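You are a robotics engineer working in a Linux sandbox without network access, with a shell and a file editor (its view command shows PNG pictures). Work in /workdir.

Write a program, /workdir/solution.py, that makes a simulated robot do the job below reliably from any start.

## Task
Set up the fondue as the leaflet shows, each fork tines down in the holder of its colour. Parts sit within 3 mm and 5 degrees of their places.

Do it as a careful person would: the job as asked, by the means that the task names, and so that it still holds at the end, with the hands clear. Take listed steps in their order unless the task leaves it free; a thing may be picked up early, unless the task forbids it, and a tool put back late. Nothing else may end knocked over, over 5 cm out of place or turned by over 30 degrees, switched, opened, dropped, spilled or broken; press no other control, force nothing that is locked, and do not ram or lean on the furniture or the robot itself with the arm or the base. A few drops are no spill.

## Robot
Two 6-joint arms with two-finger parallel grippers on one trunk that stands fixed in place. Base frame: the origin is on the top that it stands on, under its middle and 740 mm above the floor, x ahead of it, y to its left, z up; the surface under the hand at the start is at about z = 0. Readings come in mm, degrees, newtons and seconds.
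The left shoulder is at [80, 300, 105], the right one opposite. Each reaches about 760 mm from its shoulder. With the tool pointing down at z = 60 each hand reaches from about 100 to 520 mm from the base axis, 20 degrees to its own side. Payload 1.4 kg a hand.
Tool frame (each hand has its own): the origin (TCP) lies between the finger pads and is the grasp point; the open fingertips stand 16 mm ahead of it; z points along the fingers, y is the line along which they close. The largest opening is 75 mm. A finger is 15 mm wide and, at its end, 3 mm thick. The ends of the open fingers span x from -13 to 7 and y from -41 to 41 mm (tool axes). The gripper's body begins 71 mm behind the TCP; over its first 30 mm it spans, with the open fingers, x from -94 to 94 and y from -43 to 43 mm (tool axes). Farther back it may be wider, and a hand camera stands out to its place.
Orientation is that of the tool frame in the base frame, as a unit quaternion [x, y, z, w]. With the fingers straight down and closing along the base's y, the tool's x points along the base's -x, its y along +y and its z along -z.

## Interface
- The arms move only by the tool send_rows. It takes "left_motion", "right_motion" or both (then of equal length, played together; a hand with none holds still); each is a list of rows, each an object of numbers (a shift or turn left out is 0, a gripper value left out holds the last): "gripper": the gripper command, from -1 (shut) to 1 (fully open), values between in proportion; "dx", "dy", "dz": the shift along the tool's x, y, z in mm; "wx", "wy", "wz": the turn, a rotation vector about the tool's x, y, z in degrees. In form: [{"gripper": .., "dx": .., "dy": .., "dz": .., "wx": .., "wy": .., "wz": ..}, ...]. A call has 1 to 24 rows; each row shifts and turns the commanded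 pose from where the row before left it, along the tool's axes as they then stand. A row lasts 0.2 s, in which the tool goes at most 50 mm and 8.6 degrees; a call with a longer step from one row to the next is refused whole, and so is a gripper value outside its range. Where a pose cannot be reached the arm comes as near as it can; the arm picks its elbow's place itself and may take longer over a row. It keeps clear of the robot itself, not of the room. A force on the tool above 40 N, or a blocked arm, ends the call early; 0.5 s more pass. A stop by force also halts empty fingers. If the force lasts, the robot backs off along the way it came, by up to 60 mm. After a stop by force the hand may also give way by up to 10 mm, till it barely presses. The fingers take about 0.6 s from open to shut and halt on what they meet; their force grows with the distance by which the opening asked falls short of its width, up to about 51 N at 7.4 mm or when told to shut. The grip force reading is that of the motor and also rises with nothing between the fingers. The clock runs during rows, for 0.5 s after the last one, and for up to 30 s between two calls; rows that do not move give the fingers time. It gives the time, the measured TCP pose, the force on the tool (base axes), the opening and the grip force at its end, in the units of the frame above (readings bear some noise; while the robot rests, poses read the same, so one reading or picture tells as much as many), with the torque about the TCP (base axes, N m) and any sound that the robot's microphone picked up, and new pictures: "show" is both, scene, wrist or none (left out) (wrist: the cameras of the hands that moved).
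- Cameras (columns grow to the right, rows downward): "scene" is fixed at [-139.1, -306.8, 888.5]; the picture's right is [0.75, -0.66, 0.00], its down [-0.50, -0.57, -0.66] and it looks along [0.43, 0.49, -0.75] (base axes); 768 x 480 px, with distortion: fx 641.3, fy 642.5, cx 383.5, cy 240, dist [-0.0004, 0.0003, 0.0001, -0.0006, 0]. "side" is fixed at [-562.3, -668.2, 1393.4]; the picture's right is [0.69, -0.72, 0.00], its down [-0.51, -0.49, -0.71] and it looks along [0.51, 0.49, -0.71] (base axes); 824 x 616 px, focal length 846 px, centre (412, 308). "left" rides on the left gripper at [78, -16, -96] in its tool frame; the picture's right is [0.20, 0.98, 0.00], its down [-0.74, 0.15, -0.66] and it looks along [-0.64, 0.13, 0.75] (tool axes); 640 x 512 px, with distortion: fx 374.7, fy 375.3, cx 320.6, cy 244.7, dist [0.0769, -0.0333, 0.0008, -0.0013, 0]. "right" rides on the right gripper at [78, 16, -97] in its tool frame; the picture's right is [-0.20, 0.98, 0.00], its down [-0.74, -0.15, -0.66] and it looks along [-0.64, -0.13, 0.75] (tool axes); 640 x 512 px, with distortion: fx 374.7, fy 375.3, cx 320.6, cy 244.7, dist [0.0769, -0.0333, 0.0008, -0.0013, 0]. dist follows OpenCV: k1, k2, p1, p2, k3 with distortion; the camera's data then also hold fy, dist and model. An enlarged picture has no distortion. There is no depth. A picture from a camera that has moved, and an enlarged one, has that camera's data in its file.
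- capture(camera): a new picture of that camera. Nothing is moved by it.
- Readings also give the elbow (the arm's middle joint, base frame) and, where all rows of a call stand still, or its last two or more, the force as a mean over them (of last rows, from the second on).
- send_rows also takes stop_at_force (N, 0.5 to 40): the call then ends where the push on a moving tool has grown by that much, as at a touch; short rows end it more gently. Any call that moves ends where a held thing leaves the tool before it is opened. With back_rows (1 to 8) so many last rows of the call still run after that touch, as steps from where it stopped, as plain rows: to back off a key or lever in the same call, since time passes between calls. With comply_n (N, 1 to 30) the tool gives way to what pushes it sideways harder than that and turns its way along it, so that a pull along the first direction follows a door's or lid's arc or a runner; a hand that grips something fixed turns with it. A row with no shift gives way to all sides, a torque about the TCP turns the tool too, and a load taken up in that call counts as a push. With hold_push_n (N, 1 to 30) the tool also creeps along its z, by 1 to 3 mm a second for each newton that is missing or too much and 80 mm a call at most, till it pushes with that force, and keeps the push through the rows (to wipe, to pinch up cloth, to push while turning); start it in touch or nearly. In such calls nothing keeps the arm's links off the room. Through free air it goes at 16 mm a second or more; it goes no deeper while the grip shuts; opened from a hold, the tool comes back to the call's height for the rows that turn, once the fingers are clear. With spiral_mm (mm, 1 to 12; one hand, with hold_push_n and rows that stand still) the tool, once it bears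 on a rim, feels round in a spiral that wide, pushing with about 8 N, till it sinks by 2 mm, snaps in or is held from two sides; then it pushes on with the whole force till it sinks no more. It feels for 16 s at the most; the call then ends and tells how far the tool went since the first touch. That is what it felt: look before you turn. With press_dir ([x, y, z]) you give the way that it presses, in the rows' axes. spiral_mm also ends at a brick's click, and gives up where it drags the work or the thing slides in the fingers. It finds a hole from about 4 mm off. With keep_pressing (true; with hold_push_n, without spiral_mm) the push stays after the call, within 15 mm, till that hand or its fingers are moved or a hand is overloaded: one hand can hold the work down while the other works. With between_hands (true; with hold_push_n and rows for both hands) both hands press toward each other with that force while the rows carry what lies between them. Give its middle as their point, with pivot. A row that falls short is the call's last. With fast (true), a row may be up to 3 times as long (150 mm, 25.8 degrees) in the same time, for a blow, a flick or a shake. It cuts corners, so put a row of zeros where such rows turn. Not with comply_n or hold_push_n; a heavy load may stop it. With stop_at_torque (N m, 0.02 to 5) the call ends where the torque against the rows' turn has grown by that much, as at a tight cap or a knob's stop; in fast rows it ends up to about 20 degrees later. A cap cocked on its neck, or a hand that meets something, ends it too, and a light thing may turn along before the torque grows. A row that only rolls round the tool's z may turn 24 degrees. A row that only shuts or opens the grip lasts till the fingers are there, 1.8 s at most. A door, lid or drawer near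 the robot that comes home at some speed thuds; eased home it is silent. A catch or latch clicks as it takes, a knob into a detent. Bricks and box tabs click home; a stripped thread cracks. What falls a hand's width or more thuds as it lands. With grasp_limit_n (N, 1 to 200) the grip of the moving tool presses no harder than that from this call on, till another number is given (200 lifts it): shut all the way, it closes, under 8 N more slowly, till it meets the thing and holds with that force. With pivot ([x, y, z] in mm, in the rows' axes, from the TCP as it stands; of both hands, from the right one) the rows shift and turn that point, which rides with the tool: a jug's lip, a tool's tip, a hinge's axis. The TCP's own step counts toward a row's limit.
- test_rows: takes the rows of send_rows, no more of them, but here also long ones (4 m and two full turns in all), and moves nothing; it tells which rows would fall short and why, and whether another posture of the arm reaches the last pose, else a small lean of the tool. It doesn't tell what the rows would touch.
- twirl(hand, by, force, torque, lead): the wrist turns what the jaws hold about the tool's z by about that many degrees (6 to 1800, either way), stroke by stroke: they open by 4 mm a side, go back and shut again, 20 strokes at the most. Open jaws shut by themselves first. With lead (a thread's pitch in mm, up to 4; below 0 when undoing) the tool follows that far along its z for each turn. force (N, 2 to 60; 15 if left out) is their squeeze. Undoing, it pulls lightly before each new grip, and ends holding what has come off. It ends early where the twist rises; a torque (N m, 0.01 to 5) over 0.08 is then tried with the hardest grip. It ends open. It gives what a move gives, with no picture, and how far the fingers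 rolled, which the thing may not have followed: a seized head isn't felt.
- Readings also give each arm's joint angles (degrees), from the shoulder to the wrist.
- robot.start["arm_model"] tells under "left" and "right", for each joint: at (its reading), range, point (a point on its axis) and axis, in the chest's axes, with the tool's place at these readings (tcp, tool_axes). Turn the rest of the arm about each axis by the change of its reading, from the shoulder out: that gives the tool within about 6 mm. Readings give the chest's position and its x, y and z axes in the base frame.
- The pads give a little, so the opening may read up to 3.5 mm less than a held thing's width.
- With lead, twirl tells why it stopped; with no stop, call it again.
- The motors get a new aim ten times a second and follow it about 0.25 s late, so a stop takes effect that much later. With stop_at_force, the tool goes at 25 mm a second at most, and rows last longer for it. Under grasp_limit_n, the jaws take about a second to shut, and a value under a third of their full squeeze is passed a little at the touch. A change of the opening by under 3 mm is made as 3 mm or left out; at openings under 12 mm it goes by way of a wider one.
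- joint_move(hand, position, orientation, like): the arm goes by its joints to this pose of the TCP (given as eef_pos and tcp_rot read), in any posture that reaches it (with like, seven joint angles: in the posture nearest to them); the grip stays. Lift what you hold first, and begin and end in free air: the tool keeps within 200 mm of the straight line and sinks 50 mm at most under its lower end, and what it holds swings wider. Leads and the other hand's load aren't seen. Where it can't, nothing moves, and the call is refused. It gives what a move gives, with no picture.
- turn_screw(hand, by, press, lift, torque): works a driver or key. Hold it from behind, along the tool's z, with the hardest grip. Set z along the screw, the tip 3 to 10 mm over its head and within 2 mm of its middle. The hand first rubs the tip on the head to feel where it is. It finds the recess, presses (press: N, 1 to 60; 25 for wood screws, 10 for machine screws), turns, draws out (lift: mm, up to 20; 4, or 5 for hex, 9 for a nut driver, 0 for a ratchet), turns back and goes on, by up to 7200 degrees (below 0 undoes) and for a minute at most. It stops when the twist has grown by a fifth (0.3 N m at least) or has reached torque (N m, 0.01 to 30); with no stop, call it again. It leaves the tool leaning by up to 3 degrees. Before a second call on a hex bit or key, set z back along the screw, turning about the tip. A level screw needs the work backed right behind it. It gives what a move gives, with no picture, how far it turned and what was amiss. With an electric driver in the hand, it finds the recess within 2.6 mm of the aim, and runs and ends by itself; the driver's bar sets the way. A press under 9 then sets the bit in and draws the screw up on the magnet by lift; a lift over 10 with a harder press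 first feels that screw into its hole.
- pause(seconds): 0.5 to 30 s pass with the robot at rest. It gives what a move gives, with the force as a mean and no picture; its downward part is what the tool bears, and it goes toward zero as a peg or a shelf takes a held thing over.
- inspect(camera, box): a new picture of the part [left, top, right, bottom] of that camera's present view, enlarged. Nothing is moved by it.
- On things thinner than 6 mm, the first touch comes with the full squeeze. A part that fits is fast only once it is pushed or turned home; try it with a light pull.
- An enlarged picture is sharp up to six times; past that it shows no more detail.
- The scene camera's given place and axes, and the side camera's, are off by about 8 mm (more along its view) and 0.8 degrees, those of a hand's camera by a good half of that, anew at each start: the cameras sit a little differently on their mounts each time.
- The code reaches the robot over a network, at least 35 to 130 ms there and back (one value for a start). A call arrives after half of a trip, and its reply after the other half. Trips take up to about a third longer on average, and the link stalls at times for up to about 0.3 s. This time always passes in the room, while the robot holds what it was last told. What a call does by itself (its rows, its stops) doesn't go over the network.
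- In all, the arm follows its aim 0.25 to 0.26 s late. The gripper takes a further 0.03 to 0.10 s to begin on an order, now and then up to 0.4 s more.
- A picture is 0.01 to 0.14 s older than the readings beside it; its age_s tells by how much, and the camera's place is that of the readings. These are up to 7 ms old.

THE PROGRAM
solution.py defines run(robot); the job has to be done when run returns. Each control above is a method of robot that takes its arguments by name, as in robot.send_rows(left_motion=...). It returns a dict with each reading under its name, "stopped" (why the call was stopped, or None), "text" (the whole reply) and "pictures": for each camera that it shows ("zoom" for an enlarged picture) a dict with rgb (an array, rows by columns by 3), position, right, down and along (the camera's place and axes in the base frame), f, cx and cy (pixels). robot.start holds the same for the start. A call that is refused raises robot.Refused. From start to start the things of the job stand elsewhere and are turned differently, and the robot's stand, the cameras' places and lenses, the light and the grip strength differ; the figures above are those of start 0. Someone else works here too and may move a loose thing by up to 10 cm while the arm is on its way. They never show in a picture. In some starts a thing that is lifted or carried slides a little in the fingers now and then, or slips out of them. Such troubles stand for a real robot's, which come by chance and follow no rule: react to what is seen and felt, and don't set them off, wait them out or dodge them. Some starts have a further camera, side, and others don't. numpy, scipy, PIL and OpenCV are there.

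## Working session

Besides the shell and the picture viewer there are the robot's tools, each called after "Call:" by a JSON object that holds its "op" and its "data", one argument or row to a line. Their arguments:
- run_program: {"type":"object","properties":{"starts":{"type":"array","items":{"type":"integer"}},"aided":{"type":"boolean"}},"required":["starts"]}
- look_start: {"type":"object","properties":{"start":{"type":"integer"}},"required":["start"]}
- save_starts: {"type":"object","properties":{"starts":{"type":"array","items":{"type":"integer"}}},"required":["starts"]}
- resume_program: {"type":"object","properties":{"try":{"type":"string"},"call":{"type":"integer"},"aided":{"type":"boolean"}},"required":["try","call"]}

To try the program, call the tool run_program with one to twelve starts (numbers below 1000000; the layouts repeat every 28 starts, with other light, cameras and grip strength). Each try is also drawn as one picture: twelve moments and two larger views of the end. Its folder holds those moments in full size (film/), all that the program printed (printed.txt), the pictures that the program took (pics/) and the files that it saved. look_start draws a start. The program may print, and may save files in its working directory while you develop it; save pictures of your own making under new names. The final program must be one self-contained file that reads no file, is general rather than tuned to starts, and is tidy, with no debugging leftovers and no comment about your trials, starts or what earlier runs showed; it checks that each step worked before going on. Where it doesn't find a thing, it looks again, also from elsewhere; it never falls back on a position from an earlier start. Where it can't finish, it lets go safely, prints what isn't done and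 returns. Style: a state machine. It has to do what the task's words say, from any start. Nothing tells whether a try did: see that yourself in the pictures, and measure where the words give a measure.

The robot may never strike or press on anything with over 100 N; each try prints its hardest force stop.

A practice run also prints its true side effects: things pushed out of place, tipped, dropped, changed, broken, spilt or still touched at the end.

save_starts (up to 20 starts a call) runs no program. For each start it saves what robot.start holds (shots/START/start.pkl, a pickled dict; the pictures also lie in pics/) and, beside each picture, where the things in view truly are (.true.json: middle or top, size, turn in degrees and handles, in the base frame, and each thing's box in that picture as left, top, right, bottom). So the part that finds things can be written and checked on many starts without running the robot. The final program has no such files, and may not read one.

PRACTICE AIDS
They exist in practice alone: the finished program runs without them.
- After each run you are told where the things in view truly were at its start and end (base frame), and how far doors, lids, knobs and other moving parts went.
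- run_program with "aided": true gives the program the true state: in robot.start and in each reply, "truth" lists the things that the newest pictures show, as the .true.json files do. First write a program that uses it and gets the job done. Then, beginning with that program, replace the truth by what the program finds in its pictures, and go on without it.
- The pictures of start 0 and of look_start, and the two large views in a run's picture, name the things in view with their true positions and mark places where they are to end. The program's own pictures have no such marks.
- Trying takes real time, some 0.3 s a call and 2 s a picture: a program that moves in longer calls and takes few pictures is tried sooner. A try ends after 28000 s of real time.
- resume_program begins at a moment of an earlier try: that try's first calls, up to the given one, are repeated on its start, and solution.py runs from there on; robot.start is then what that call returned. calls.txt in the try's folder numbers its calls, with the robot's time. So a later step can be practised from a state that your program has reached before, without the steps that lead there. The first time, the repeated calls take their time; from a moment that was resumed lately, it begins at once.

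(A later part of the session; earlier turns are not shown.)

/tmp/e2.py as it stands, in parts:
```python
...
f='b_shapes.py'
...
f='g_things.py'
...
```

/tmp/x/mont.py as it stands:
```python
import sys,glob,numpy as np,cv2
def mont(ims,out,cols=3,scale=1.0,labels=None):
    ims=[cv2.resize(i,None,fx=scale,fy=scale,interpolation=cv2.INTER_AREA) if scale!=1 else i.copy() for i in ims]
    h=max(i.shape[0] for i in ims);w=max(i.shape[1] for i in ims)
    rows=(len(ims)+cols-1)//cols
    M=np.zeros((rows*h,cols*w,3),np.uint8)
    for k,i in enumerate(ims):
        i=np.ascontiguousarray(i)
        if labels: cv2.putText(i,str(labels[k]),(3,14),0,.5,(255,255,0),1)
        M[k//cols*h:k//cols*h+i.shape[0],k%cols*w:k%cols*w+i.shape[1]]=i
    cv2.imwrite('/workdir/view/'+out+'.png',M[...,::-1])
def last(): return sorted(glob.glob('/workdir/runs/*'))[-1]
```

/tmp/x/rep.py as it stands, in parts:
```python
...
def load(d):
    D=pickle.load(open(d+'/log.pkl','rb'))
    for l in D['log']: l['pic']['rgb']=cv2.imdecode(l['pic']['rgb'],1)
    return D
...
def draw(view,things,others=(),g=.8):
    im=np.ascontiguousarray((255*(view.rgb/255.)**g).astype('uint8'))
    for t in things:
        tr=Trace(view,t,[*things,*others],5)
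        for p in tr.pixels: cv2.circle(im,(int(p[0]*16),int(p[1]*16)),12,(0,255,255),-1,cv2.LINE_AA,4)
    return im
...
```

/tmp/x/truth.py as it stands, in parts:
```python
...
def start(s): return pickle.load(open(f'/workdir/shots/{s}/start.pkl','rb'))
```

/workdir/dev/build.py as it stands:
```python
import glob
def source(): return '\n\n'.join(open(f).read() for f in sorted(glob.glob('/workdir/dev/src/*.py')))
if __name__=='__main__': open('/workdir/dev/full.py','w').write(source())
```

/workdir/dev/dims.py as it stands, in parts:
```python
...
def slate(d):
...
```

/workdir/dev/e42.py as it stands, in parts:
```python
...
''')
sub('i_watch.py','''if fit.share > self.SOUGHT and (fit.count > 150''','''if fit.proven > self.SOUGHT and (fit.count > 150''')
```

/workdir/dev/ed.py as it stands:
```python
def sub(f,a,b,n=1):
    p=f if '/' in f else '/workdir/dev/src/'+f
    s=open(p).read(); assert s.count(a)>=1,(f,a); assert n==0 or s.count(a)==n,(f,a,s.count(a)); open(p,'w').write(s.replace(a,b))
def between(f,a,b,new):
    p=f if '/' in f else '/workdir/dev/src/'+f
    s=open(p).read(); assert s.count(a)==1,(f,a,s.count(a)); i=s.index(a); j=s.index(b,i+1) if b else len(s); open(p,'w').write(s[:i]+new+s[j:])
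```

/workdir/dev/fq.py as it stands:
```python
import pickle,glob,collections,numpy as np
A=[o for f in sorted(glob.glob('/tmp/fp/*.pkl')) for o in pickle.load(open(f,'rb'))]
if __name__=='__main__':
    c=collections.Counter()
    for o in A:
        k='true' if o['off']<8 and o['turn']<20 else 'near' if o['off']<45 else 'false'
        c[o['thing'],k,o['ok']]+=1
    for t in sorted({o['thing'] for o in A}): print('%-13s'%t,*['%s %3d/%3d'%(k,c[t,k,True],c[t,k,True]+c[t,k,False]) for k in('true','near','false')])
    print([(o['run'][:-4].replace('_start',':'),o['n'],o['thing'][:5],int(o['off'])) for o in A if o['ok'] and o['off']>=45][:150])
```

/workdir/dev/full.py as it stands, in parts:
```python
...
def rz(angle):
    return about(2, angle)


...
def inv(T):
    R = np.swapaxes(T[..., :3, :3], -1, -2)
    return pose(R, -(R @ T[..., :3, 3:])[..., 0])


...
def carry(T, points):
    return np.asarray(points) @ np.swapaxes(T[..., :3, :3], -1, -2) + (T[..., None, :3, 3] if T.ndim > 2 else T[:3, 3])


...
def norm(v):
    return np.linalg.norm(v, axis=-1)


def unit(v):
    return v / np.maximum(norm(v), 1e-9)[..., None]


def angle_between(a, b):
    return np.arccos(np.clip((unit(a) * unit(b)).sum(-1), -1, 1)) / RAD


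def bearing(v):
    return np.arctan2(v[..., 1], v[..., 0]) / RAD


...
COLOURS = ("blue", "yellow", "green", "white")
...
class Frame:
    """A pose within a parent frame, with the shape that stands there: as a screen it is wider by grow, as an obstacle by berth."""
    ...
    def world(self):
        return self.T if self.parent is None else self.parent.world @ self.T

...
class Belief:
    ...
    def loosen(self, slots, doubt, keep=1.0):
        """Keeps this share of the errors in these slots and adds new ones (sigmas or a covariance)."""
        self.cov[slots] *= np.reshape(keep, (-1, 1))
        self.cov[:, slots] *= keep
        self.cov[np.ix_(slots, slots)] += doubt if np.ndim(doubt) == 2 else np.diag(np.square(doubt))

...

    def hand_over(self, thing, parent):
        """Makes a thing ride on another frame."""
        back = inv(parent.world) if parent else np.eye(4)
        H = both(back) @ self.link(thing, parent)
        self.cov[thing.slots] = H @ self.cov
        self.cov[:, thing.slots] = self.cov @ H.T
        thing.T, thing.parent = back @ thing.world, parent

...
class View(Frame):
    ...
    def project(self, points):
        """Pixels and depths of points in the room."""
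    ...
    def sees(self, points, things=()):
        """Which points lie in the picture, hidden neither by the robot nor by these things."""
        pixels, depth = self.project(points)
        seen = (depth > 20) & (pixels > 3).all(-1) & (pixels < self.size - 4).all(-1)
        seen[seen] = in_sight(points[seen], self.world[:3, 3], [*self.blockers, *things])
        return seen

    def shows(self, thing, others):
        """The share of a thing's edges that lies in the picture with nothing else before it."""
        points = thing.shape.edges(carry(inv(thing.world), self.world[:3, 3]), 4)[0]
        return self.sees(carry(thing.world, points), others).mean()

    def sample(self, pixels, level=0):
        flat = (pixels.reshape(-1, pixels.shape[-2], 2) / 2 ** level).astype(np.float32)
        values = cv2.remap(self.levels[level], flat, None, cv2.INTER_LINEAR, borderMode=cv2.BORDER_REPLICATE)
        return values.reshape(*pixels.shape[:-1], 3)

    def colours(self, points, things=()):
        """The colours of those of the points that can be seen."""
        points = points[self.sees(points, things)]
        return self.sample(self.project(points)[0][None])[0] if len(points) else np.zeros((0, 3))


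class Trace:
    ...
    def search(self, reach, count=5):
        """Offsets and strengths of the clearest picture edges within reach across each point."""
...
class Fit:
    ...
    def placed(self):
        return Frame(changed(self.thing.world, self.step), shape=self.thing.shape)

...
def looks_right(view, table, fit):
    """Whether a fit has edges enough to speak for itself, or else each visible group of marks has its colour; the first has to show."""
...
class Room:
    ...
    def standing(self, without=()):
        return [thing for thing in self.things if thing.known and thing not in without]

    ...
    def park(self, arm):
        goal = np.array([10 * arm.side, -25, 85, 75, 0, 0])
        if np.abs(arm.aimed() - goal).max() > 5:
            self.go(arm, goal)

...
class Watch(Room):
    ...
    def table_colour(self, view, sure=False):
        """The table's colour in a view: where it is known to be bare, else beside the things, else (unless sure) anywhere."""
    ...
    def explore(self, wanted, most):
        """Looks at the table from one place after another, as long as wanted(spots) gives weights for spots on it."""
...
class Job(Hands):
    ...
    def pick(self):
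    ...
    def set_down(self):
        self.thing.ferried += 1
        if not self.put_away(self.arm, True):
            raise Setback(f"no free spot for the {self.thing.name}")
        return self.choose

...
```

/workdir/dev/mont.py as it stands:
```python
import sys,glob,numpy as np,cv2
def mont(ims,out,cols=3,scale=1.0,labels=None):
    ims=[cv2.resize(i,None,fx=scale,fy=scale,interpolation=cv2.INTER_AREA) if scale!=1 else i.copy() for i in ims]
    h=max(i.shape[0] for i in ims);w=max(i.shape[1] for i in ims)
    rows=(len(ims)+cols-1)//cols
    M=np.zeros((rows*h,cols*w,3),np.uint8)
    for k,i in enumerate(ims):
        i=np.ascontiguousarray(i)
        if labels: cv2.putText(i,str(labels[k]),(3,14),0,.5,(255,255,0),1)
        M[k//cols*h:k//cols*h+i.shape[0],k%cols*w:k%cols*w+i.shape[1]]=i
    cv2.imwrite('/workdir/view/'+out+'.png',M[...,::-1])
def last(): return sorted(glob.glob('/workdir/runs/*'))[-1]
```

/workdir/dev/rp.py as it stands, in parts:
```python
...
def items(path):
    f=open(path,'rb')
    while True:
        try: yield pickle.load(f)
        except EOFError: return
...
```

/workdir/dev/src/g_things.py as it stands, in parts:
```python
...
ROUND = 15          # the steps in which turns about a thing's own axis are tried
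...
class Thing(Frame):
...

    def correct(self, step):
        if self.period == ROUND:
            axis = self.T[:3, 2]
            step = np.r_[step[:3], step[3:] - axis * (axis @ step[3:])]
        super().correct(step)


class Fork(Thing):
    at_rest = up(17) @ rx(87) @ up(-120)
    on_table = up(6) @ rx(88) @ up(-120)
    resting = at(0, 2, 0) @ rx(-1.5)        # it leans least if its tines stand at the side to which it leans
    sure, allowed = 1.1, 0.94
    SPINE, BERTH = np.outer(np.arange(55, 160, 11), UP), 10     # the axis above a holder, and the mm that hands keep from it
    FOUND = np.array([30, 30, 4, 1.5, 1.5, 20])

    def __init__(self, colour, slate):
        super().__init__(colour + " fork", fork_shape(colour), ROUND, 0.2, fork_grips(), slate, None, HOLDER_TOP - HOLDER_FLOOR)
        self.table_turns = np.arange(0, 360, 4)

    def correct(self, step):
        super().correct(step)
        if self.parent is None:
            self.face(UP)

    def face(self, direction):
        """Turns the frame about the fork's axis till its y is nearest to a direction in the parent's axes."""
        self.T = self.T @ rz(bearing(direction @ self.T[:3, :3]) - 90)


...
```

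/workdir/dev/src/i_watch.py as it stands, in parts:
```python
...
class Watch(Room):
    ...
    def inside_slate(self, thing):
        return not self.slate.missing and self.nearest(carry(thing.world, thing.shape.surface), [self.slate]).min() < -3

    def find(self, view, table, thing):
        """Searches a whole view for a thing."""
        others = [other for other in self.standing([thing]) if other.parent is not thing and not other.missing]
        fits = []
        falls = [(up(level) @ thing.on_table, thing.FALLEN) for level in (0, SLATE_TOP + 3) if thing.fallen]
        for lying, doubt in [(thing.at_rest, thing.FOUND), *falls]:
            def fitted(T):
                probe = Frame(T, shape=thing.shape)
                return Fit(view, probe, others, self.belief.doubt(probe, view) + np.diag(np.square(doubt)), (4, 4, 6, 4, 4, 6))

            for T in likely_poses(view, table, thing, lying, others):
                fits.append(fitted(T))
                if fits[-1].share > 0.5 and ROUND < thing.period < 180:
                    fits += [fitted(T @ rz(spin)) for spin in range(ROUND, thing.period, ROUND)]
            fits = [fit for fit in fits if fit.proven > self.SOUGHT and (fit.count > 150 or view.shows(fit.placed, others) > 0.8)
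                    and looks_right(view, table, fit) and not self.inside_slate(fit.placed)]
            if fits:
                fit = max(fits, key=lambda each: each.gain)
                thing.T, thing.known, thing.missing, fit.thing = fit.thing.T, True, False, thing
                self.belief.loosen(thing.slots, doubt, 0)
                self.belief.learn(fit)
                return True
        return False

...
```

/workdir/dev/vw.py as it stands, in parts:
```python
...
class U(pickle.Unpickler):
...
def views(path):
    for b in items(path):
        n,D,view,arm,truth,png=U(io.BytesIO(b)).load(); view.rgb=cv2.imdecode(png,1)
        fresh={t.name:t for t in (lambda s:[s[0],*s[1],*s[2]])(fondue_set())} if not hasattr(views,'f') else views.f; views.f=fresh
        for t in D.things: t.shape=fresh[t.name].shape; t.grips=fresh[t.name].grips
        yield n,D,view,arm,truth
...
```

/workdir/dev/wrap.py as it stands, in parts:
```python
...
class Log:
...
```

```bash
cd /workdir/dev; export OMP_NUM_THREADS=1 OPENBLAS_NUM_THREADS=1; cat > fs.py <<'EOF'
from vw import *
from fq import A
import collections
by=collections.defaultdict(lambda:collections.defaultdict(list))
for o in A:
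    if 'fork' in o['thing']: by[o['run']][o['n']].append(o)
out=[]
for name in by:
    for n,J,view,arm,truth in views('/workdir/dev/views/'+name):
        if n not in by[name]: continue
        table=J.table_colour(view)
        for o in by[name][n]:
            T=o['T']; e=carry(inv(T),view.world[:3,3]); T=T@rz(bearing(e)-90)
            x,z=np.meshgrid(np.arange(-25,26),np.arange(-20,211),indexing='ij'); P=carry(T,np.stack([x,0*x,z],-1).reshape(-1,3))
            t=[t for t in J.things if t.name==o['thing']][0]
            o['strip']=view.sample(view.project(P)[0].reshape(51,-1,2)).astype(np.float16); o['vis']=view.sees(P,[s for s in J.standing([t]) if not s.missing]).reshape(51,-1); o['table']=table; o['scale']=view.f[0]/norm(e-(0,0,100)); o['dazzled']=view.dazzled
            out.append(o)
pickle.dump(out,open('/tmp/strips.pkl','wb'))
EOF
time python fs.py; python fq.py | head -11; cat > fv2.py <<'EOF'
import pickle,numpy as np,cv2
from mont import mont
S=pickle.load(open('/tmp/strips.pkl','rb'))
kind=lambda o:'true' if o['off']<8 and o['turn']<20 else 'near' if o['off']<45 else 'false'
def im(o):
    v=((o['strip'].astype(np.float32)/16)**2-4).clip(0,255); v[~o['vis']]*=(1,.5,1); return np.pad(v.astype(np.uint8),((1,1),(1,1),(0,0)))
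def show(L,cols=6): mont([im(o) for o in L],'a',cols,1.0)
if __name__=='__main__':
    r=np.random.default_rng(0); pick=lambda L,k:[L[i] for i in r.permutation(len(L))[:k]]
    show(pick([o for o in S if o['ok'] and kind(o)=='false' and o['thing'][0]=='w'],48)+pick([o for o in S if o['ok'] and kind(o)=='false' and o['thing'][0]!='w'],24)+pick([o for o in S if kind(o)=='true' and o['thing'][0]=='w'],24)+pick([o for o in S if o['ok'] and kind(o)=='near'],18))
EOF
python fv2.py
```

```text
blue fork     true 713/715 near  78/105 false   9/239
burner        true 143/143 near   0/  0 false   0/  0
flame ring    true 160/162 near   0/  0 false   0/  0
green fork    true 715/718 near  98/104 false   6/191
lid           true 419/420 near   0/  0 false   0/  1
pot           true 364/404 near   0/  0 false   1/  1
slate         true 320/327 near   0/  0 false   0/  0
splash guard  true 564/564 near   1/  1 false   0/  0
stand         true 326/326 near   1/  1 false   0/  0
white fork    true 693/708 near  45/ 55 false 300/413
yellow fork   true 865/884 near  71/ 97 false  10/248
real	3m13.097s
user	3m8.165s
sys	0m4.663s
```

View /workdir/view/a.png

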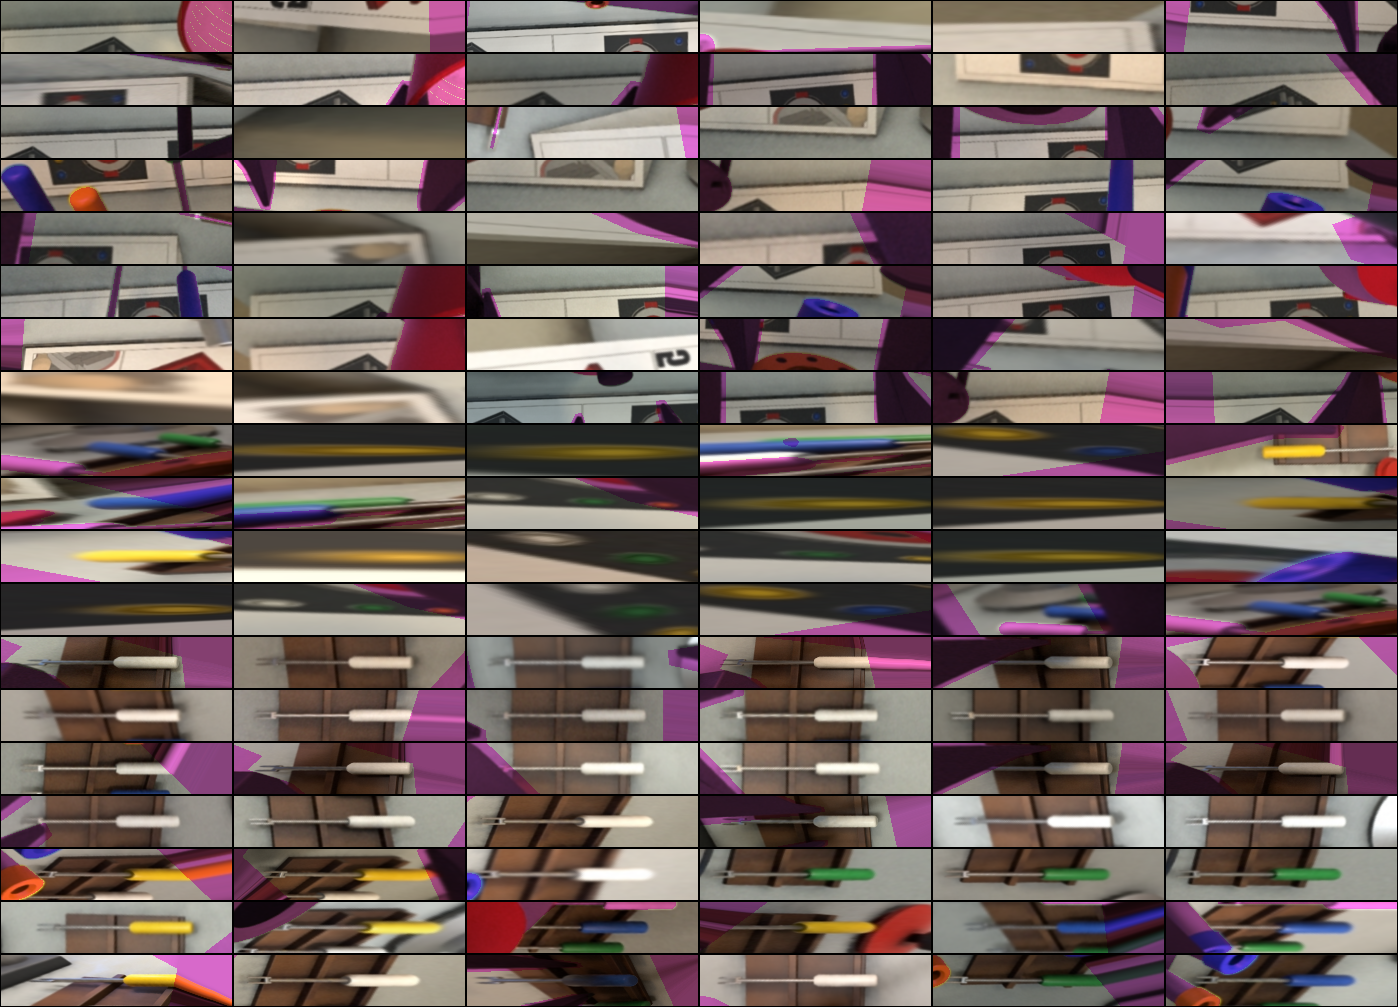

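```bash
cd /workdir/dev; export OMP_NUM_THREADS=1 OPENBLAS_NUM_THREADS=1; python - <<'EOF'
from vw import *
from fq import A
import collections
E={}
for name in sorted({o['run'] for o in A}):
    for b in items('/workdir/dev/views/'+name):
        n,D,view,arm,truth,png=U(io.BytesIO(b)).load(); E[name,n]=view.world
pickle.dump(E,open('/tmp/eyes.pkl','wb'))
EOF
cat > ff.py <<'EOF'
from fv2 import *
from fq import A
E=pickle.load(open('/tmp/eyes.pkl','rb'))
np.set_printoptions(precision=2,suppress=True,linewidth=200)
def elev(o):
    d=E[o['run'],o['n']][:3,3]-(o['T']@(0,0,100*('fork' in o['thing']),1))[:3]; return d[2]/np.linalg.norm(d)
def patch(o,xs,zs):
    i,j=np.meshgrid(np.array(xs)+25,np.array(zs)+20); v=o['strip'][i,j].astype(float)[o['vis'][i,j]]
    return np.median(v,0) if len(v)>=3 else np.full(3,np.nan)
def feats(o):
    h=patch(o,[0],range(103,152,8))
    P=[patch(o,[-10],range(103,152,8)),patch(o,[10],range(103,152,8)),patch(o,[-5],range(55,86,6)),patch(o,[5],range(55,86,6)),patch(o,[0],range(165,186,4))]
    return np.array([np.linalg.norm(2*np.log(p/h))/3**.5 for p in P])
if __name__=='__main__':
  for t in sorted({o['thing'] for o in A}):
    print(t,*['%s %s'%(k,np.percentile([elev(o) for o in A if o['thing']==t and kind(o)==k and o['ok']] or [0],(0,2,10,50,90,100))) for k in('true','false')])
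  for w in (True,False):
    for k in('true','false'):
        F=np.array([feats(o) for o in S if (o['thing'][0]=='w')==w and kind(o)==k and o['ok']])
        print('white' if w else 'other',k,len(F),'nan',np.isnan(F).mean(0))
        for nm,f in (('sides',np.fmin(F[:,0],F[:,1])),('shaft',np.fmin(F[:,2],F[:,3])),('end',F[:,4]),('s+s',np.fmin.reduce(F[:,:4],1))): print('   ',nm,np.nanpercentile(f,(0,1,5,25,50,75,95,99,100)))
EOF
python ff.py
```

```text
blue fork true [0.18 0.39 0.51 0.79 0.93 1.  ] false [0.13 0.13 0.13 0.19 0.24 0.3 ]
burner true [0.39 0.49 0.6  0.82 0.98 1.  ] false [0. 0. 0. 0. 0. 0.]
flame ring true [0.3  0.35 0.49 0.79 0.98 1.  ] false [0. 0. 0. 0. 0. 0.]
green fork true [0.16 0.39 0.53 0.8  0.95 1.  ] false [0.14 0.14 0.15 0.2  0.27 0.27]
lid true [0.14 0.24 0.37 0.73 0.96 1.  ] false [0. 0. 0. 0. 0. 0.]
pot true [0.24 0.33 0.5  0.69 0.83 0.96] false [0.79 0.79 0.79 0.79 0.79 0.79]
slate true [0.33 0.48 0.61 0.82 0.98 1.  ] false [0. 0. 0. 0. 0. 0.]
splash guard true [0.17 0.24 0.31 0.64 0.9  1.  ] false [0. 0. 0. 0. 0. 0.]
stand true [0.23 0.24 0.39 0.75 0.89 1.  ] false [0. 0. 0. 0. 0. 0.]
white fork true [0.26 0.4  0.53 0.82 0.95 1.  ] false [0.09 0.14 0.23 0.45 0.72 0.98]
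yellow fork true [0.13 0.42 0.55 0.83 0.96 1.  ] false [0.1  0.1  0.1  0.11 0.27 0.98]
white true 693 nan [0.   0.   0.   0.01 0.25]
    sides [0.2  0.26 0.42 0.98 1.2  1.32 1.5  1.83 1.97]
    shaft [0.03 0.66 0.78 1.11 1.26 1.37 1.62 2.31 2.6 ]
    end [0.08 0.16 0.21 0.3  0.38 0.42 0.59 0.95 1.14]
    s+s [0.03 0.25 0.42 0.94 1.16 1.29 1.42 1.48 1.58]
white false 300 nan [0.01 0.   0.   0.01 0.45]
    sides [0.   0.   0.01 0.03 0.11 0.32 0.42 0.61 0.99]
    shaft [0.   0.   0.01 0.02 0.04 0.08 0.21 0.67 0.8 ]
    end [0.   0.   0.01 0.03 0.06 0.17 0.64 1.56 1.58]
    s+s [0.   0.   0.   0.01 0.03 0.06 0.17 0.4  0.67]
other true 2293 nan [0.01 0.01 0.01 0.   0.18]
    sides [0.22 0.26 0.34 0.54 0.72 0.84 0.99 1.21 1.59]
    shaft [0.15 0.31 0.44 0.58 0.73 0.83 0.96 1.39 2.01]
    end [0.04 0.27 0.33 0.43 0.55 0.66 0.8  0.92 1.56]
    s+s [0.15 0.25 0.32 0.5  0.66 0.79 0.89 1.   1.18]
other false 25 nan [0.04 0.12 0.   0.   0.2 ]
    sides [0.07 0.08 0.12 0.29 0.62 0.97 1.13 1.38 1.45]
    shaft [0.07 0.09 0.15 0.24 0.37 0.46 0.72 1.18 1.32]
    end [0.02 0.03 0.06 0.12 0.22 0.5  1.05 1.19 1.23]
    s+s [0.07 0.08 0.12 0.24 0.37 0.46 0.72 1.18 1.32]
```

```bash
cd /workdir/dev; export OMP_NUM_THREADS=1 OPENBLAS_NUM_THREADS=1; python - <<'EOF'
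from ff import *
for o in S: o['f']=feats(o); o['e']=elev(o)
for e in(.3,.35,.45):
  for thr,te in((.12,0),(.15,0),(.15,.15),(.2,.1),(.2,.2),(.25,.15)):
    ok=lambda o:o['ok'] and o['e']>e and not(o['f'][:4]<thr).any() and not o['f'][4]<te
    print(e,thr,te,*['%s %s %d/%d'%('w' if w else 'o',k,sum(ok(o) for o in L),len(L)) for w in(1,0) for k in('true','near','false') for L in[[o for o in S if (o['thing'][0]=='w')==w and kind(o)==k and o['ok']]]])
ok=lambda o:o['ok'] and o['e']>.35 and not(o['f']<.15).any()
L=[o for o in S if ok(o) and kind(o)=='false']; K=[o for o in S if not ok(o) and o['ok'] and kind(o)=='true' and o['e']>.35]
for o in L+K: print(kind(o),o['run'],o['n'],o['thing'],o['f'],'%.2f'%o['e'],o['count'],'%.2f'%o['share'])
show(L+K,4)
EOF
```

```text
0.3 0.12 0 w true 686/693 w near 39/45 w false 11/300 o true 2285/2293 o near 226/247 o false 1/25
0.3 0.15 0 w true 686/693 w near 39/45 w false 8/300 o true 2285/2293 o near 226/247 o false 1/25
0.3 0.15 0.15 w true 682/693 w near 36/45 w false 2/300 o true 2284/2293 o near 217/247 o false 1/25
0.3 0.2 0.1 w true 681/693 w near 38/45 w false 2/300 o true 2282/2293 o near 220/247 o false 1/25
0.3 0.2 0.2 w true 667/693 w near 31/45 w false 2/300 o true 2282/2293 o near 214/247 o false 1/25
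0.3 0.25 0.15 w true 680/693 w near 30/45 w false 1/300 o true 2265/2293 o near 212/247 o false 1/25
0.35 0.12 0 w true 682/693 w near 38/45 w false 9/300 o true 2276/2293 o near 199/247 o false 1/25
0.35 0.15 0 w true 682/693 w near 38/45 w false 6/300 o true 2276/2293 o near 199/247 o false 1/25
0.35 0.15 0.15 w true 679/693 w near 35/45 w false 1/300 o true 2275/2293 o near 193/247 o false 1/25
0.35 0.2 0.1 w true 679/693 w near 37/45 w false 1/300 o true 2273/2293 o near 196/247 o false 1/25
0.35 0.2 0.2 w true 665/693 w near 30/45 w false 1/300 o true 2273/2293 o near 190/247 o false 1/25
0.35 0.25 0.15 w true 678/693 w near 30/45 w false 0/300 o true 2256/2293 o near 188/247 o false 1/25
0.45 0.12 0 w true 668/693 w near 24/45 w false 5/300 o true 2178/2293 o near 147/247 o false 1/25
0.45 0.15 0 w true 668/693 w near 24/45 w false 4/300 o true 2178/2293 o near 147/247 o false 1/25
0.45 0.15 0.15 w true 665/693 w near 21/45 w false 0/300 o true 2178/2293 o near 141/247 o false 1/25
0.45 0.2 0.1 w true 665/693 w near 23/45 w false 0/300 o true 2176/2293 o near 144/247 o false 1/25
0.45 0.2 0.2 w true 657/693 w near 20/45 w false 0/300 o true 2176/2293 o near 139/247 o false 1/25
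0.45 0.25 0.15 w true 665/693 w near 21/45 w false 0/300 o true 2159/2293 o near 136/247 o false 1/25
false 018_start114.pkl 531 yellow fork [0.63 0.62 0.52 0.52 0.57] 0.98 16 0.88
false 020_start319.pkl 685 white fork [0.25 0.22 0.41 0.37 0.22] 0.38 34 0.76
true 015_start65.pkl 38 white fork [0.76 0.88 0.72 0.83 0.09] 0.91 56 0.95
true 015_start65.pkl 38 white fork [0.76 0.88 0.73 0.83 0.09] 0.91 56 0.95
true 015_start65.pkl 38 white fork [0.76 0.88 0.72 0.83 0.09] 0.91 56 0.95
true 015_start68.pkl 124 green fork [0.66 0.51 0.7  0.66 0.04] 0.41 52 0.81
true 016_start101.pkl 753 white fork [0.46 0.81 0.06 0.03 0.65] 0.97 110 0.86
```

View /workdir/view/a.png

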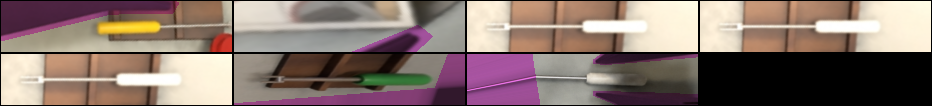

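```bash
cd /workdir/dev; export OMP_NUM_THREADS=1 OPENBLAS_NUM_THREADS=1; python - <<'EOF'
from vw import *
from fq import A
from mont import mont
L=[o for o in A if o['ok'] and (o['off']>8 and 'fork' not in o['thing'] or (o['run'],o['n'],o['thing'][0])==('018_start114.pkl',531,'y') and o['off']>45)]
ims=[]
for o in L:
    print({k:v for k,v in o.items() if k!='T'},o['T'][:3,3],o['T'][:3,2]*100)
    for n,J,view,arm,truth in views('/workdir/dev/views/'+o['run']):
        if n==o['n']:
            t=[t for t in J.things if t.name==o['thing']][0]; p=Frame(o['T'],shape=t.shape); print(t.world[:3,3],t.world[:3,2]*100,truth[NAMES[t.name]]['centre'],view.shows(p,J.standing([t])))
            ims.append(draw(view,[p],[p])); break
mont(ims,'a',2,1)
EOF
```

```text
{'run': '018_start111.pkl', 'n': 202, 'thing': 'pot', 'off': np.float64(295.4961485301531), 'ok': True, 'share': np.float64(0.8130081300813008), 'count': np.int64(123), 'gain': np.float64(46.592388624582014), 'free': True, 'turn': np.float64(30.85514647102055)} [ 525.7 -151.7    0.3] [  0.1   0.  100. ]
[ 524.  -130.4  298. ] [-43.4  27.2  85.9] [525.0, -154.0, 28.0] 0.9423076923076923
{'run': '018_start114.pkl', 'n': 531, 'thing': 'yellow fork', 'off': np.float64(75.69338394374971), 'ok': True, 'share': np.float64(0.875), 'count': np.int64(16), 'gain': np.float64(6.0085023248195375), 'free': True, 'turn': np.float64(173.8603839699882)} [ 362.8 -159.9   10.6] [10.9 99.3  5.2]
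[392.2  70.7  11.6] [-15.  -98.8   4.7] [381.0, -8.0, 15.0] 0.8888888888888888
{'run': '018_start80.pkl', 'n': 465, 'thing': 'splash guard', 'off': np.float64(32.50622407751015), 'ok': True, 'share': np.float64(0.9254658385093167), 'count': np.int64(161), 'gain': np.float64(61.31987676873571), 'free': True, 'turn': np.float64(2.5465014829490875)} [ 328.1 -174.7    4.7] [ -0.6   0.9 100. ]
[ 326.7 -166.    35.9] [-4.6  2.7 99.9] [336.0, -170.0, 12.0] 1.0
{'run': '020_start334.pkl', 'n': 75, 'thing': 'stand', 'off': np.float64(8.596488516997844), 'ok': True, 'share': np.float64(0.7642857142857142), 'count': np.int64(140), 'gain': np.float64(44.61488289756607), 'free': True, 'turn': np.float64(0.17528086091540915)} [542.4 412.6  -0.2] [ -0.    0.3 100. ]
[536.6 418.9  -0.1] [ -0.1  -0.  100. ] [537.0, 427.0, 36.0] 0.9101941747572816
```

View /workdir/view/a.png

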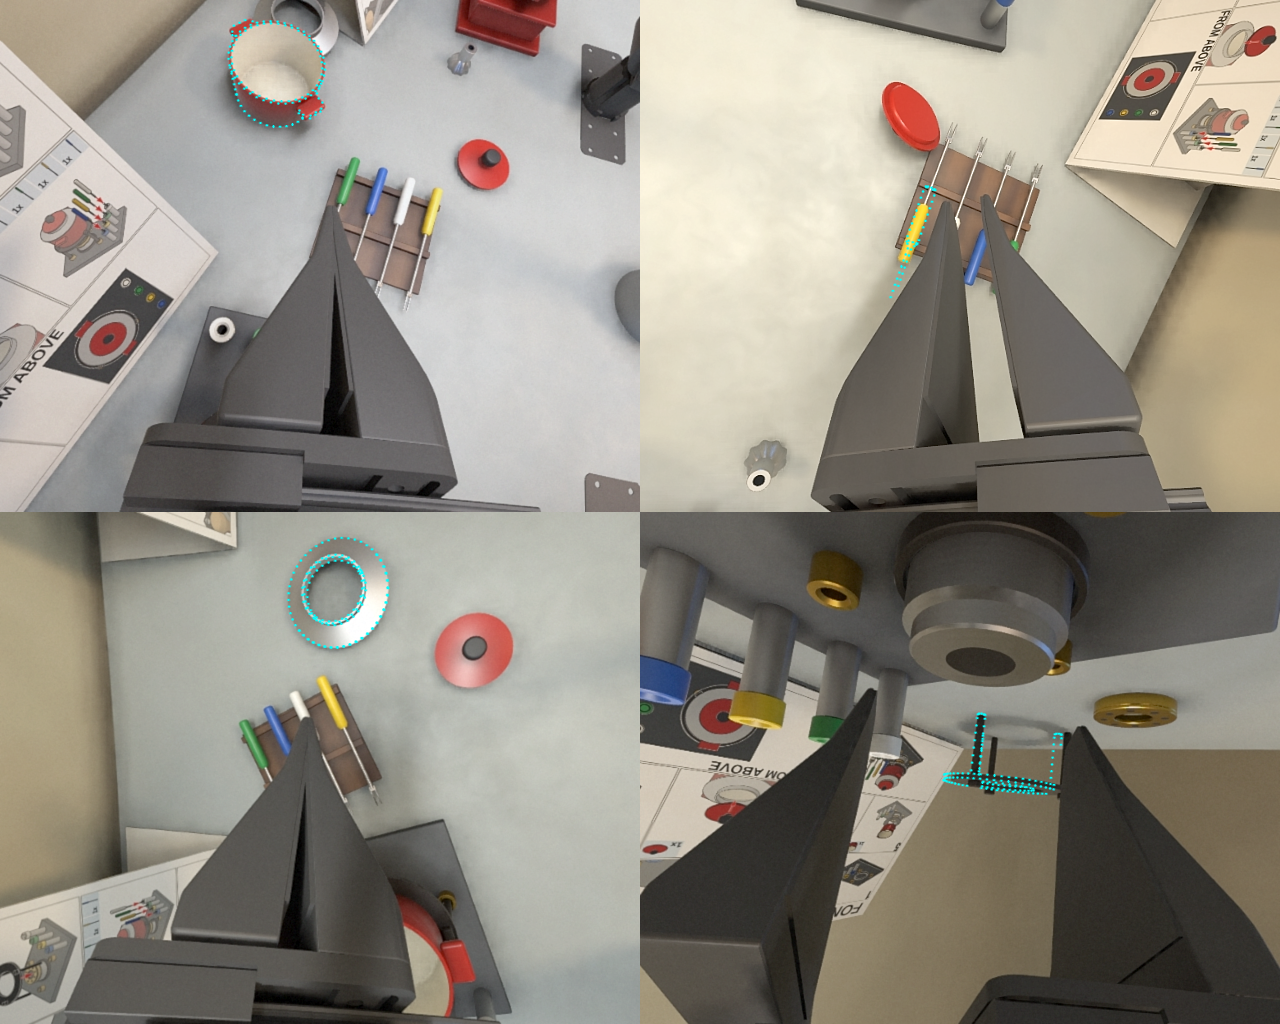

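```bash
cd /workdir/dev; export OMP_NUM_THREADS=1 OPENBLAS_NUM_THREADS=1; python - <<'EOF'
from ed import *
sub('g_things.py','''    def correct(self, step):
        if self.period == ROUND:
''','''    def stands_out(self, view, fit):
        """Whether a fit can be told from a mere likeness; all but slender things have edges enough for that."""
        return True

    def correct(self, step):
        if self.period == ROUND:
''')
sub('g_things.py','''    FOUND = np.array([30, 30, 4, 1.5, 1.5, 20])

''','''    FOUND = np.array([30, 30, 4, 1.5, 1.5, 20])
    PATCHES = [np.linspace((x, 0, low), (x, 0, high), 6)        # the handle, then what lies beside, before and behind it
               for x, low, high in ((0, 103, 151), (-10, 103, 151), (10, 103, 151), (-5, 55, 85), (5, 55, 85), (0, 165, 185))]

''')
sub('g_things.py','''    def correct(self, step):
        super().correct(step)
        if self.parent is None:
''','''    def stands_out(self, view, fit):
        """Seen well from above, a handle differs from all round it, as a leaflet's margin or a drawn fork does not."""
        T, eye = fit.placed.world, view.world[:3, 3]
        facing = T @ rz(bearing(carry(inv(T), eye)) - 90)
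        handle, *around = (view.colours(carry(facing, patch), fit.others) for patch in self.PATCHES)
        return (len(handle) >= 3 and unit(eye - carry(T, self.shape.middle))[2] > 0.45
                and all(norm(np.log(np.median(patch, 0) / np.median(handle, 0))) > 0.13 for patch in around if len(patch) >= 3))

    def correct(self, step):
        super().correct(step)
        if self.parent is None:
''')
sub('i_watch.py','''                    and looks_right(view, table, fit) and not self.inside_slate(fit.placed)]''','''                    and looks_right(view, table, fit) and thing.stands_out(view, fit) and not self.inside_slate(fit.placed)]''')
EOF
python build.py; cat > fr.py <<'EOF'
"""fr.py: runs find itself for each loose fork in the stored views; recall and errors"""
from vw import *
os.makedirs('/tmp/fr',exist_ok=True)
for name in sys.argv[1:]:
    out=[]
    for n,J,view,arm,truth in views('/workdir/dev/views/'+name):
        table=J.table_colour(view); J.belief.learn=lambda fit:setattr(J,'got',fit); J.belief.loosen=lambda *a:None
        for t in J.forks:
            if not t.known or t.missing or t.parent is not None: continue
            T=t.T; mid=carry(T,(0,0,100)); d=view.world[:3,3]-mid; sh=view.shows(t,J.standing([t]))
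            if sh<.8 and t.name[0]!='w': continue
            ok=J.find(view,table,t); P=J.got.placed.world if ok else None; t.T=T
            out.append(dict(run=name,n=n,thing=t.name,shows=sh,dist=norm(d),elev=unit(d)[2],z=mid[2]-J.slate.world[2,3],ok=ok,off=None if P is None else carry(inv(T),carry(P,(0,0,100)))-(0,0,100),turn=None if P is None else angle_between(P[:3,2],T[:3,2]),dazzled=view.dazzled))
    pickle.dump(out,open('/tmp/fr/'+name,'wb'))
EOF
time (ls views | grep -E '^(015|016|020)' | xargs -P 2 -n 1 python fr.py)
```

```text
real	5m23.234s
user	9m49.914s
sys	0m18.610s
```

```bash
cd /workdir/dev; cat > fr2.py <<'EOF'
import pickle,glob,numpy as np
A=[o for f in sorted(glob.glob('/tmp/fr/*.pkl')) for o in pickle.load(open(f,'rb'))]
n=np.linalg.norm
for c in 'bygw':
  for low in(0,1):
    L=[o for o in A if o['thing'][0]==c and o['shows']>.85 and o['dist']<600 and o['elev']>.5 and (o['z']<11)==low and not o['dazzled']]
    print(c,'table' if low else 'rest',len(L),'found',sum(o['ok'] for o in L),'slid>8',sum(o['ok'] and abs(o['off'][2])>8 for o in L),'>15',sum(o['ok'] and abs(o['off'][2])>15 for o in L),'wrong',sum(o['ok'] and (n(o['off'])>40 or o['turn']>20) for o in L))
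print([(o['run'],o['n'],o['thing'],o['off'].round(),round(o['turn'])) for o in A if o['ok'] and (n(o['off'])>30 or o['turn']>20)])
print([(o['run'][4:-4],o['n'],o['thing'][0],round(o['dist']),round(o['elev'],1),o['ok']) for o in A if o['z']<11 and o['shows']>.85][:60])
EOF
python fr2.py
```

```text
b rest 99 found 93 slid>8 4 >15 1 wrong 0
b table 0 found 0 slid>8 0 >15 0 wrong 0
y rest 117 found 107 slid>8 1 >15 0 wrong 0
y table 0 found 0 slid>8 0 >15 0 wrong 0
g rest 115 found 105 slid>8 5 >15 1 wrong 0
g table 0 found 0 slid>8 0 >15 0 wrong 0
w rest 143 found 125 slid>8 1 >15 0 wrong 0
w table 8 found 1 slid>8 0 >15 0 wrong 0
[]
[('start65', 897, 'w', 147, np.float64(0.8), False), ('start65', 983, 'w', 139, np.float64(0.9), False), ('start101', 753, 'w', 149, np.float64(1.0), False), ('start83', 729, 'w', 143, np.float64(1.0), False), ('start84', 686, 'w', 166, np.float64(1.0), False), ('start88', 730, 'w', 148, np.float64(0.9), False), ('start93', 732, 'w', 149, np.float64(0.8), False), ('start303', 657, 'w', 164, np.float64(0.7), True)]
```

```bash
cd /workdir/dev; cat drops.py; cat b2.py; cat lg.py
```

```text
"""Practice only: lets things fall on purpose to exercise the recovery."""
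import os,re
import wrap as W
from wrap import *
PLAN={
 107:[('burner',.5),('blue fork',.15)],
 109:[('flame ring',.85),('yellow fork',.5)],
 110:[('stand',.4),('green fork',.9)],
 111:[('pot',.3),('white fork',0)],
 113:[('splash guard',.85),('blue fork',.7)],
 114:[('lid',.8),('green fork',.3)],
 115:[('stand',.9),('yellow fork',1)],
 117:[('pot',.9),('white fork',.6)],
 119:[('flame ring',.4),('lid',.45),('blue fork',0)],
 122:[('burner',.9),('splash guard',.4),('white fork',.95)],
}
class Ex(W.Dev):
    plan={}
    def go(s,arm,goal):
        if not(arm.held and arm.held.name in s.plan): return super().go(arm,goal)
        share=s.plan.pop(arm.held.name); play=arm.play
        def part(commands,gap=None,**o):
            del arm.play
            n=int(share*len(commands))
            if n: play(commands[:n],gap,**o)
            Log.w('DROP',arm.held.name,'from',carry(arm.held.world,arm.held.shape.middle),'tilt %.0f'%angle_between(arm.held.world[:3,2],UP))
            arm.rest(3,min(arm.gap+25,75)); arm.rest(3); arm.rest(4,0)
            raise Stopped('the held thing left the tool')
        arm.play=part
        return super().go(arm,goal)
def run(robot):
    m=re.search(r'start(\d+)',os.getcwd()); Ex.plan=dict(PLAN.get(int(m[1]),[])) if m else {}
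    W.run(robot,Ex)
"""believed against true places of the stack at the end (slate level, room bearing)"""
import sys,glob
from wrap import *
from rp import items
import pickle
def report(J,T,tag):
    b=T['fondue slate']; out=[]; E=[]
    for t in J.stack:
        bel=carry(inv(J.slate.world)@t.world,(0,0,t.shape.high[2]/2)); tru=carry(inv(at(*b['centre'][:2],0)@rz(b['yaw'])),T[NAMES[t.name]]['centre'])
        E.append(carry(rz(b['yaw']),bel-tru)); 
    print(tag,' '.join('%s'%e for e in E),'slate tilt',np.cross(UP,J.slate.world[:3,2])[:2]/RAD); return E
def final_truth(d):
    p=d+'/truth_end.pkl'
    try: return pickle.load(open(p,'rb'))
    except FileNotFoundError: pass
    T={}
    for r in items(d+'/rec.pkl'): T.update({t['name']:t for t in r.get('truth') or []})
    pickle.dump(T,open(p,'wb')); return T
if __name__=='__main__':
    A=[]
    for d in sorted(glob.glob('/workdir/runs/%s_start*'%sys.argv[1])):
        A.append(report(load(sorted(glob.glob(d+'/snap/*'))[-1]),final_truth(d),d[-2:]))
    print('mean',*np.mean(A,0).round(2)); print('std',*np.std(A,0).round(2))
import sys,glob,re
# lg.py START from to  (newest run of that start)
d=sorted(glob.glob('/workdir/runs/*_start'+sys.argv[1]))[-1]; a,b=int(sys.argv[2]),int(sys.argv[3]); w=int(sys.argv[4]) if len(sys.argv)>4 else 200
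for l in open(d+'/log.txt'):
    try: n=int(l[:4])
    except ValueError: print(l,end=''); continue
    if a<=n<=b and 'moved leaflet' not in l: print(re.sub(r'\[ ','[',re.sub(r' +',' ',l.strip()))[:w])
```

```bash
cd /workdir/dev; cat > moved.py <<'EOF'
"""Practice only: skips the stack; shifts a fork onto the bare table and forgets that, then lets another fall."""
import os,re
import wrap as W
from wrap import *
import drops
class Ex(drops.Ex):
    def survey(s):
        r=super().survey()
        for t in s.stack: t.placed=True
        keep=['white fork',s.second]
        for f in s.forks: f.placed=f.name not in keep
        s.todo=s.forks[3]; s.old=s.todo.T.copy(); s.forks.sort(key=lambda f:f.name[0]!='w'); return r
    def best_seating(s,arm,whim): return None if arm.held is s.todo else super().best_seating(arm,whim)
    def best_pick(s,thing,due,whim): return super().best_pick(thing,due and thing is not s.todo,whim)
    def hand_over(s): return s.set_down() if s.thing is s.todo else super().hand_over()
    hand_over.__name__='hand_over'
    def free_spots(s,thing):
        P,room=super().free_spots(thing)
        if thing is s.todo: room=room-0.15*(norm(P[:,:3,3]-s.old[:3,3])-120).clip(0)*(room>0); 
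        return P,room
    def put_away(s,arm,on):
        t=arm.held; r=super().put_away(arm,on and t is not s.todo)
        if t is s.todo and r:
            s.todo=None; c=carry(t.world,t.shape.middle); Log.w('SHIFTED',t.name,c)
            s.explore(lambda spots:np.exp(-(norm(spots-c)/100)**2),4); Log.w('FORGOTTEN')
            for a in s.arms: s.park(a)
            t.T=s.old; t.ferried=0; s.belief.loosen(t.slots,np.array([1,1,1,.5,.5,.5]),0)
        return r
    def review(s): return s.finish
def run(robot):
    n=int(re.search(r'start(\d+)',os.getcwd())[1]); Ex.second=COLOURS[n%3]+' fork'; Ex.plan={Ex.second:(.15,.35,.55,.75)[n%4]}; Ex.todo=None
    W.run(robot,Ex)
EOF
echo 'import sys; sys.path.insert(0,"/workdir/dev"); from moved import run' > ../solution.py; python -c "import moved"
```

```text
(no output)
```

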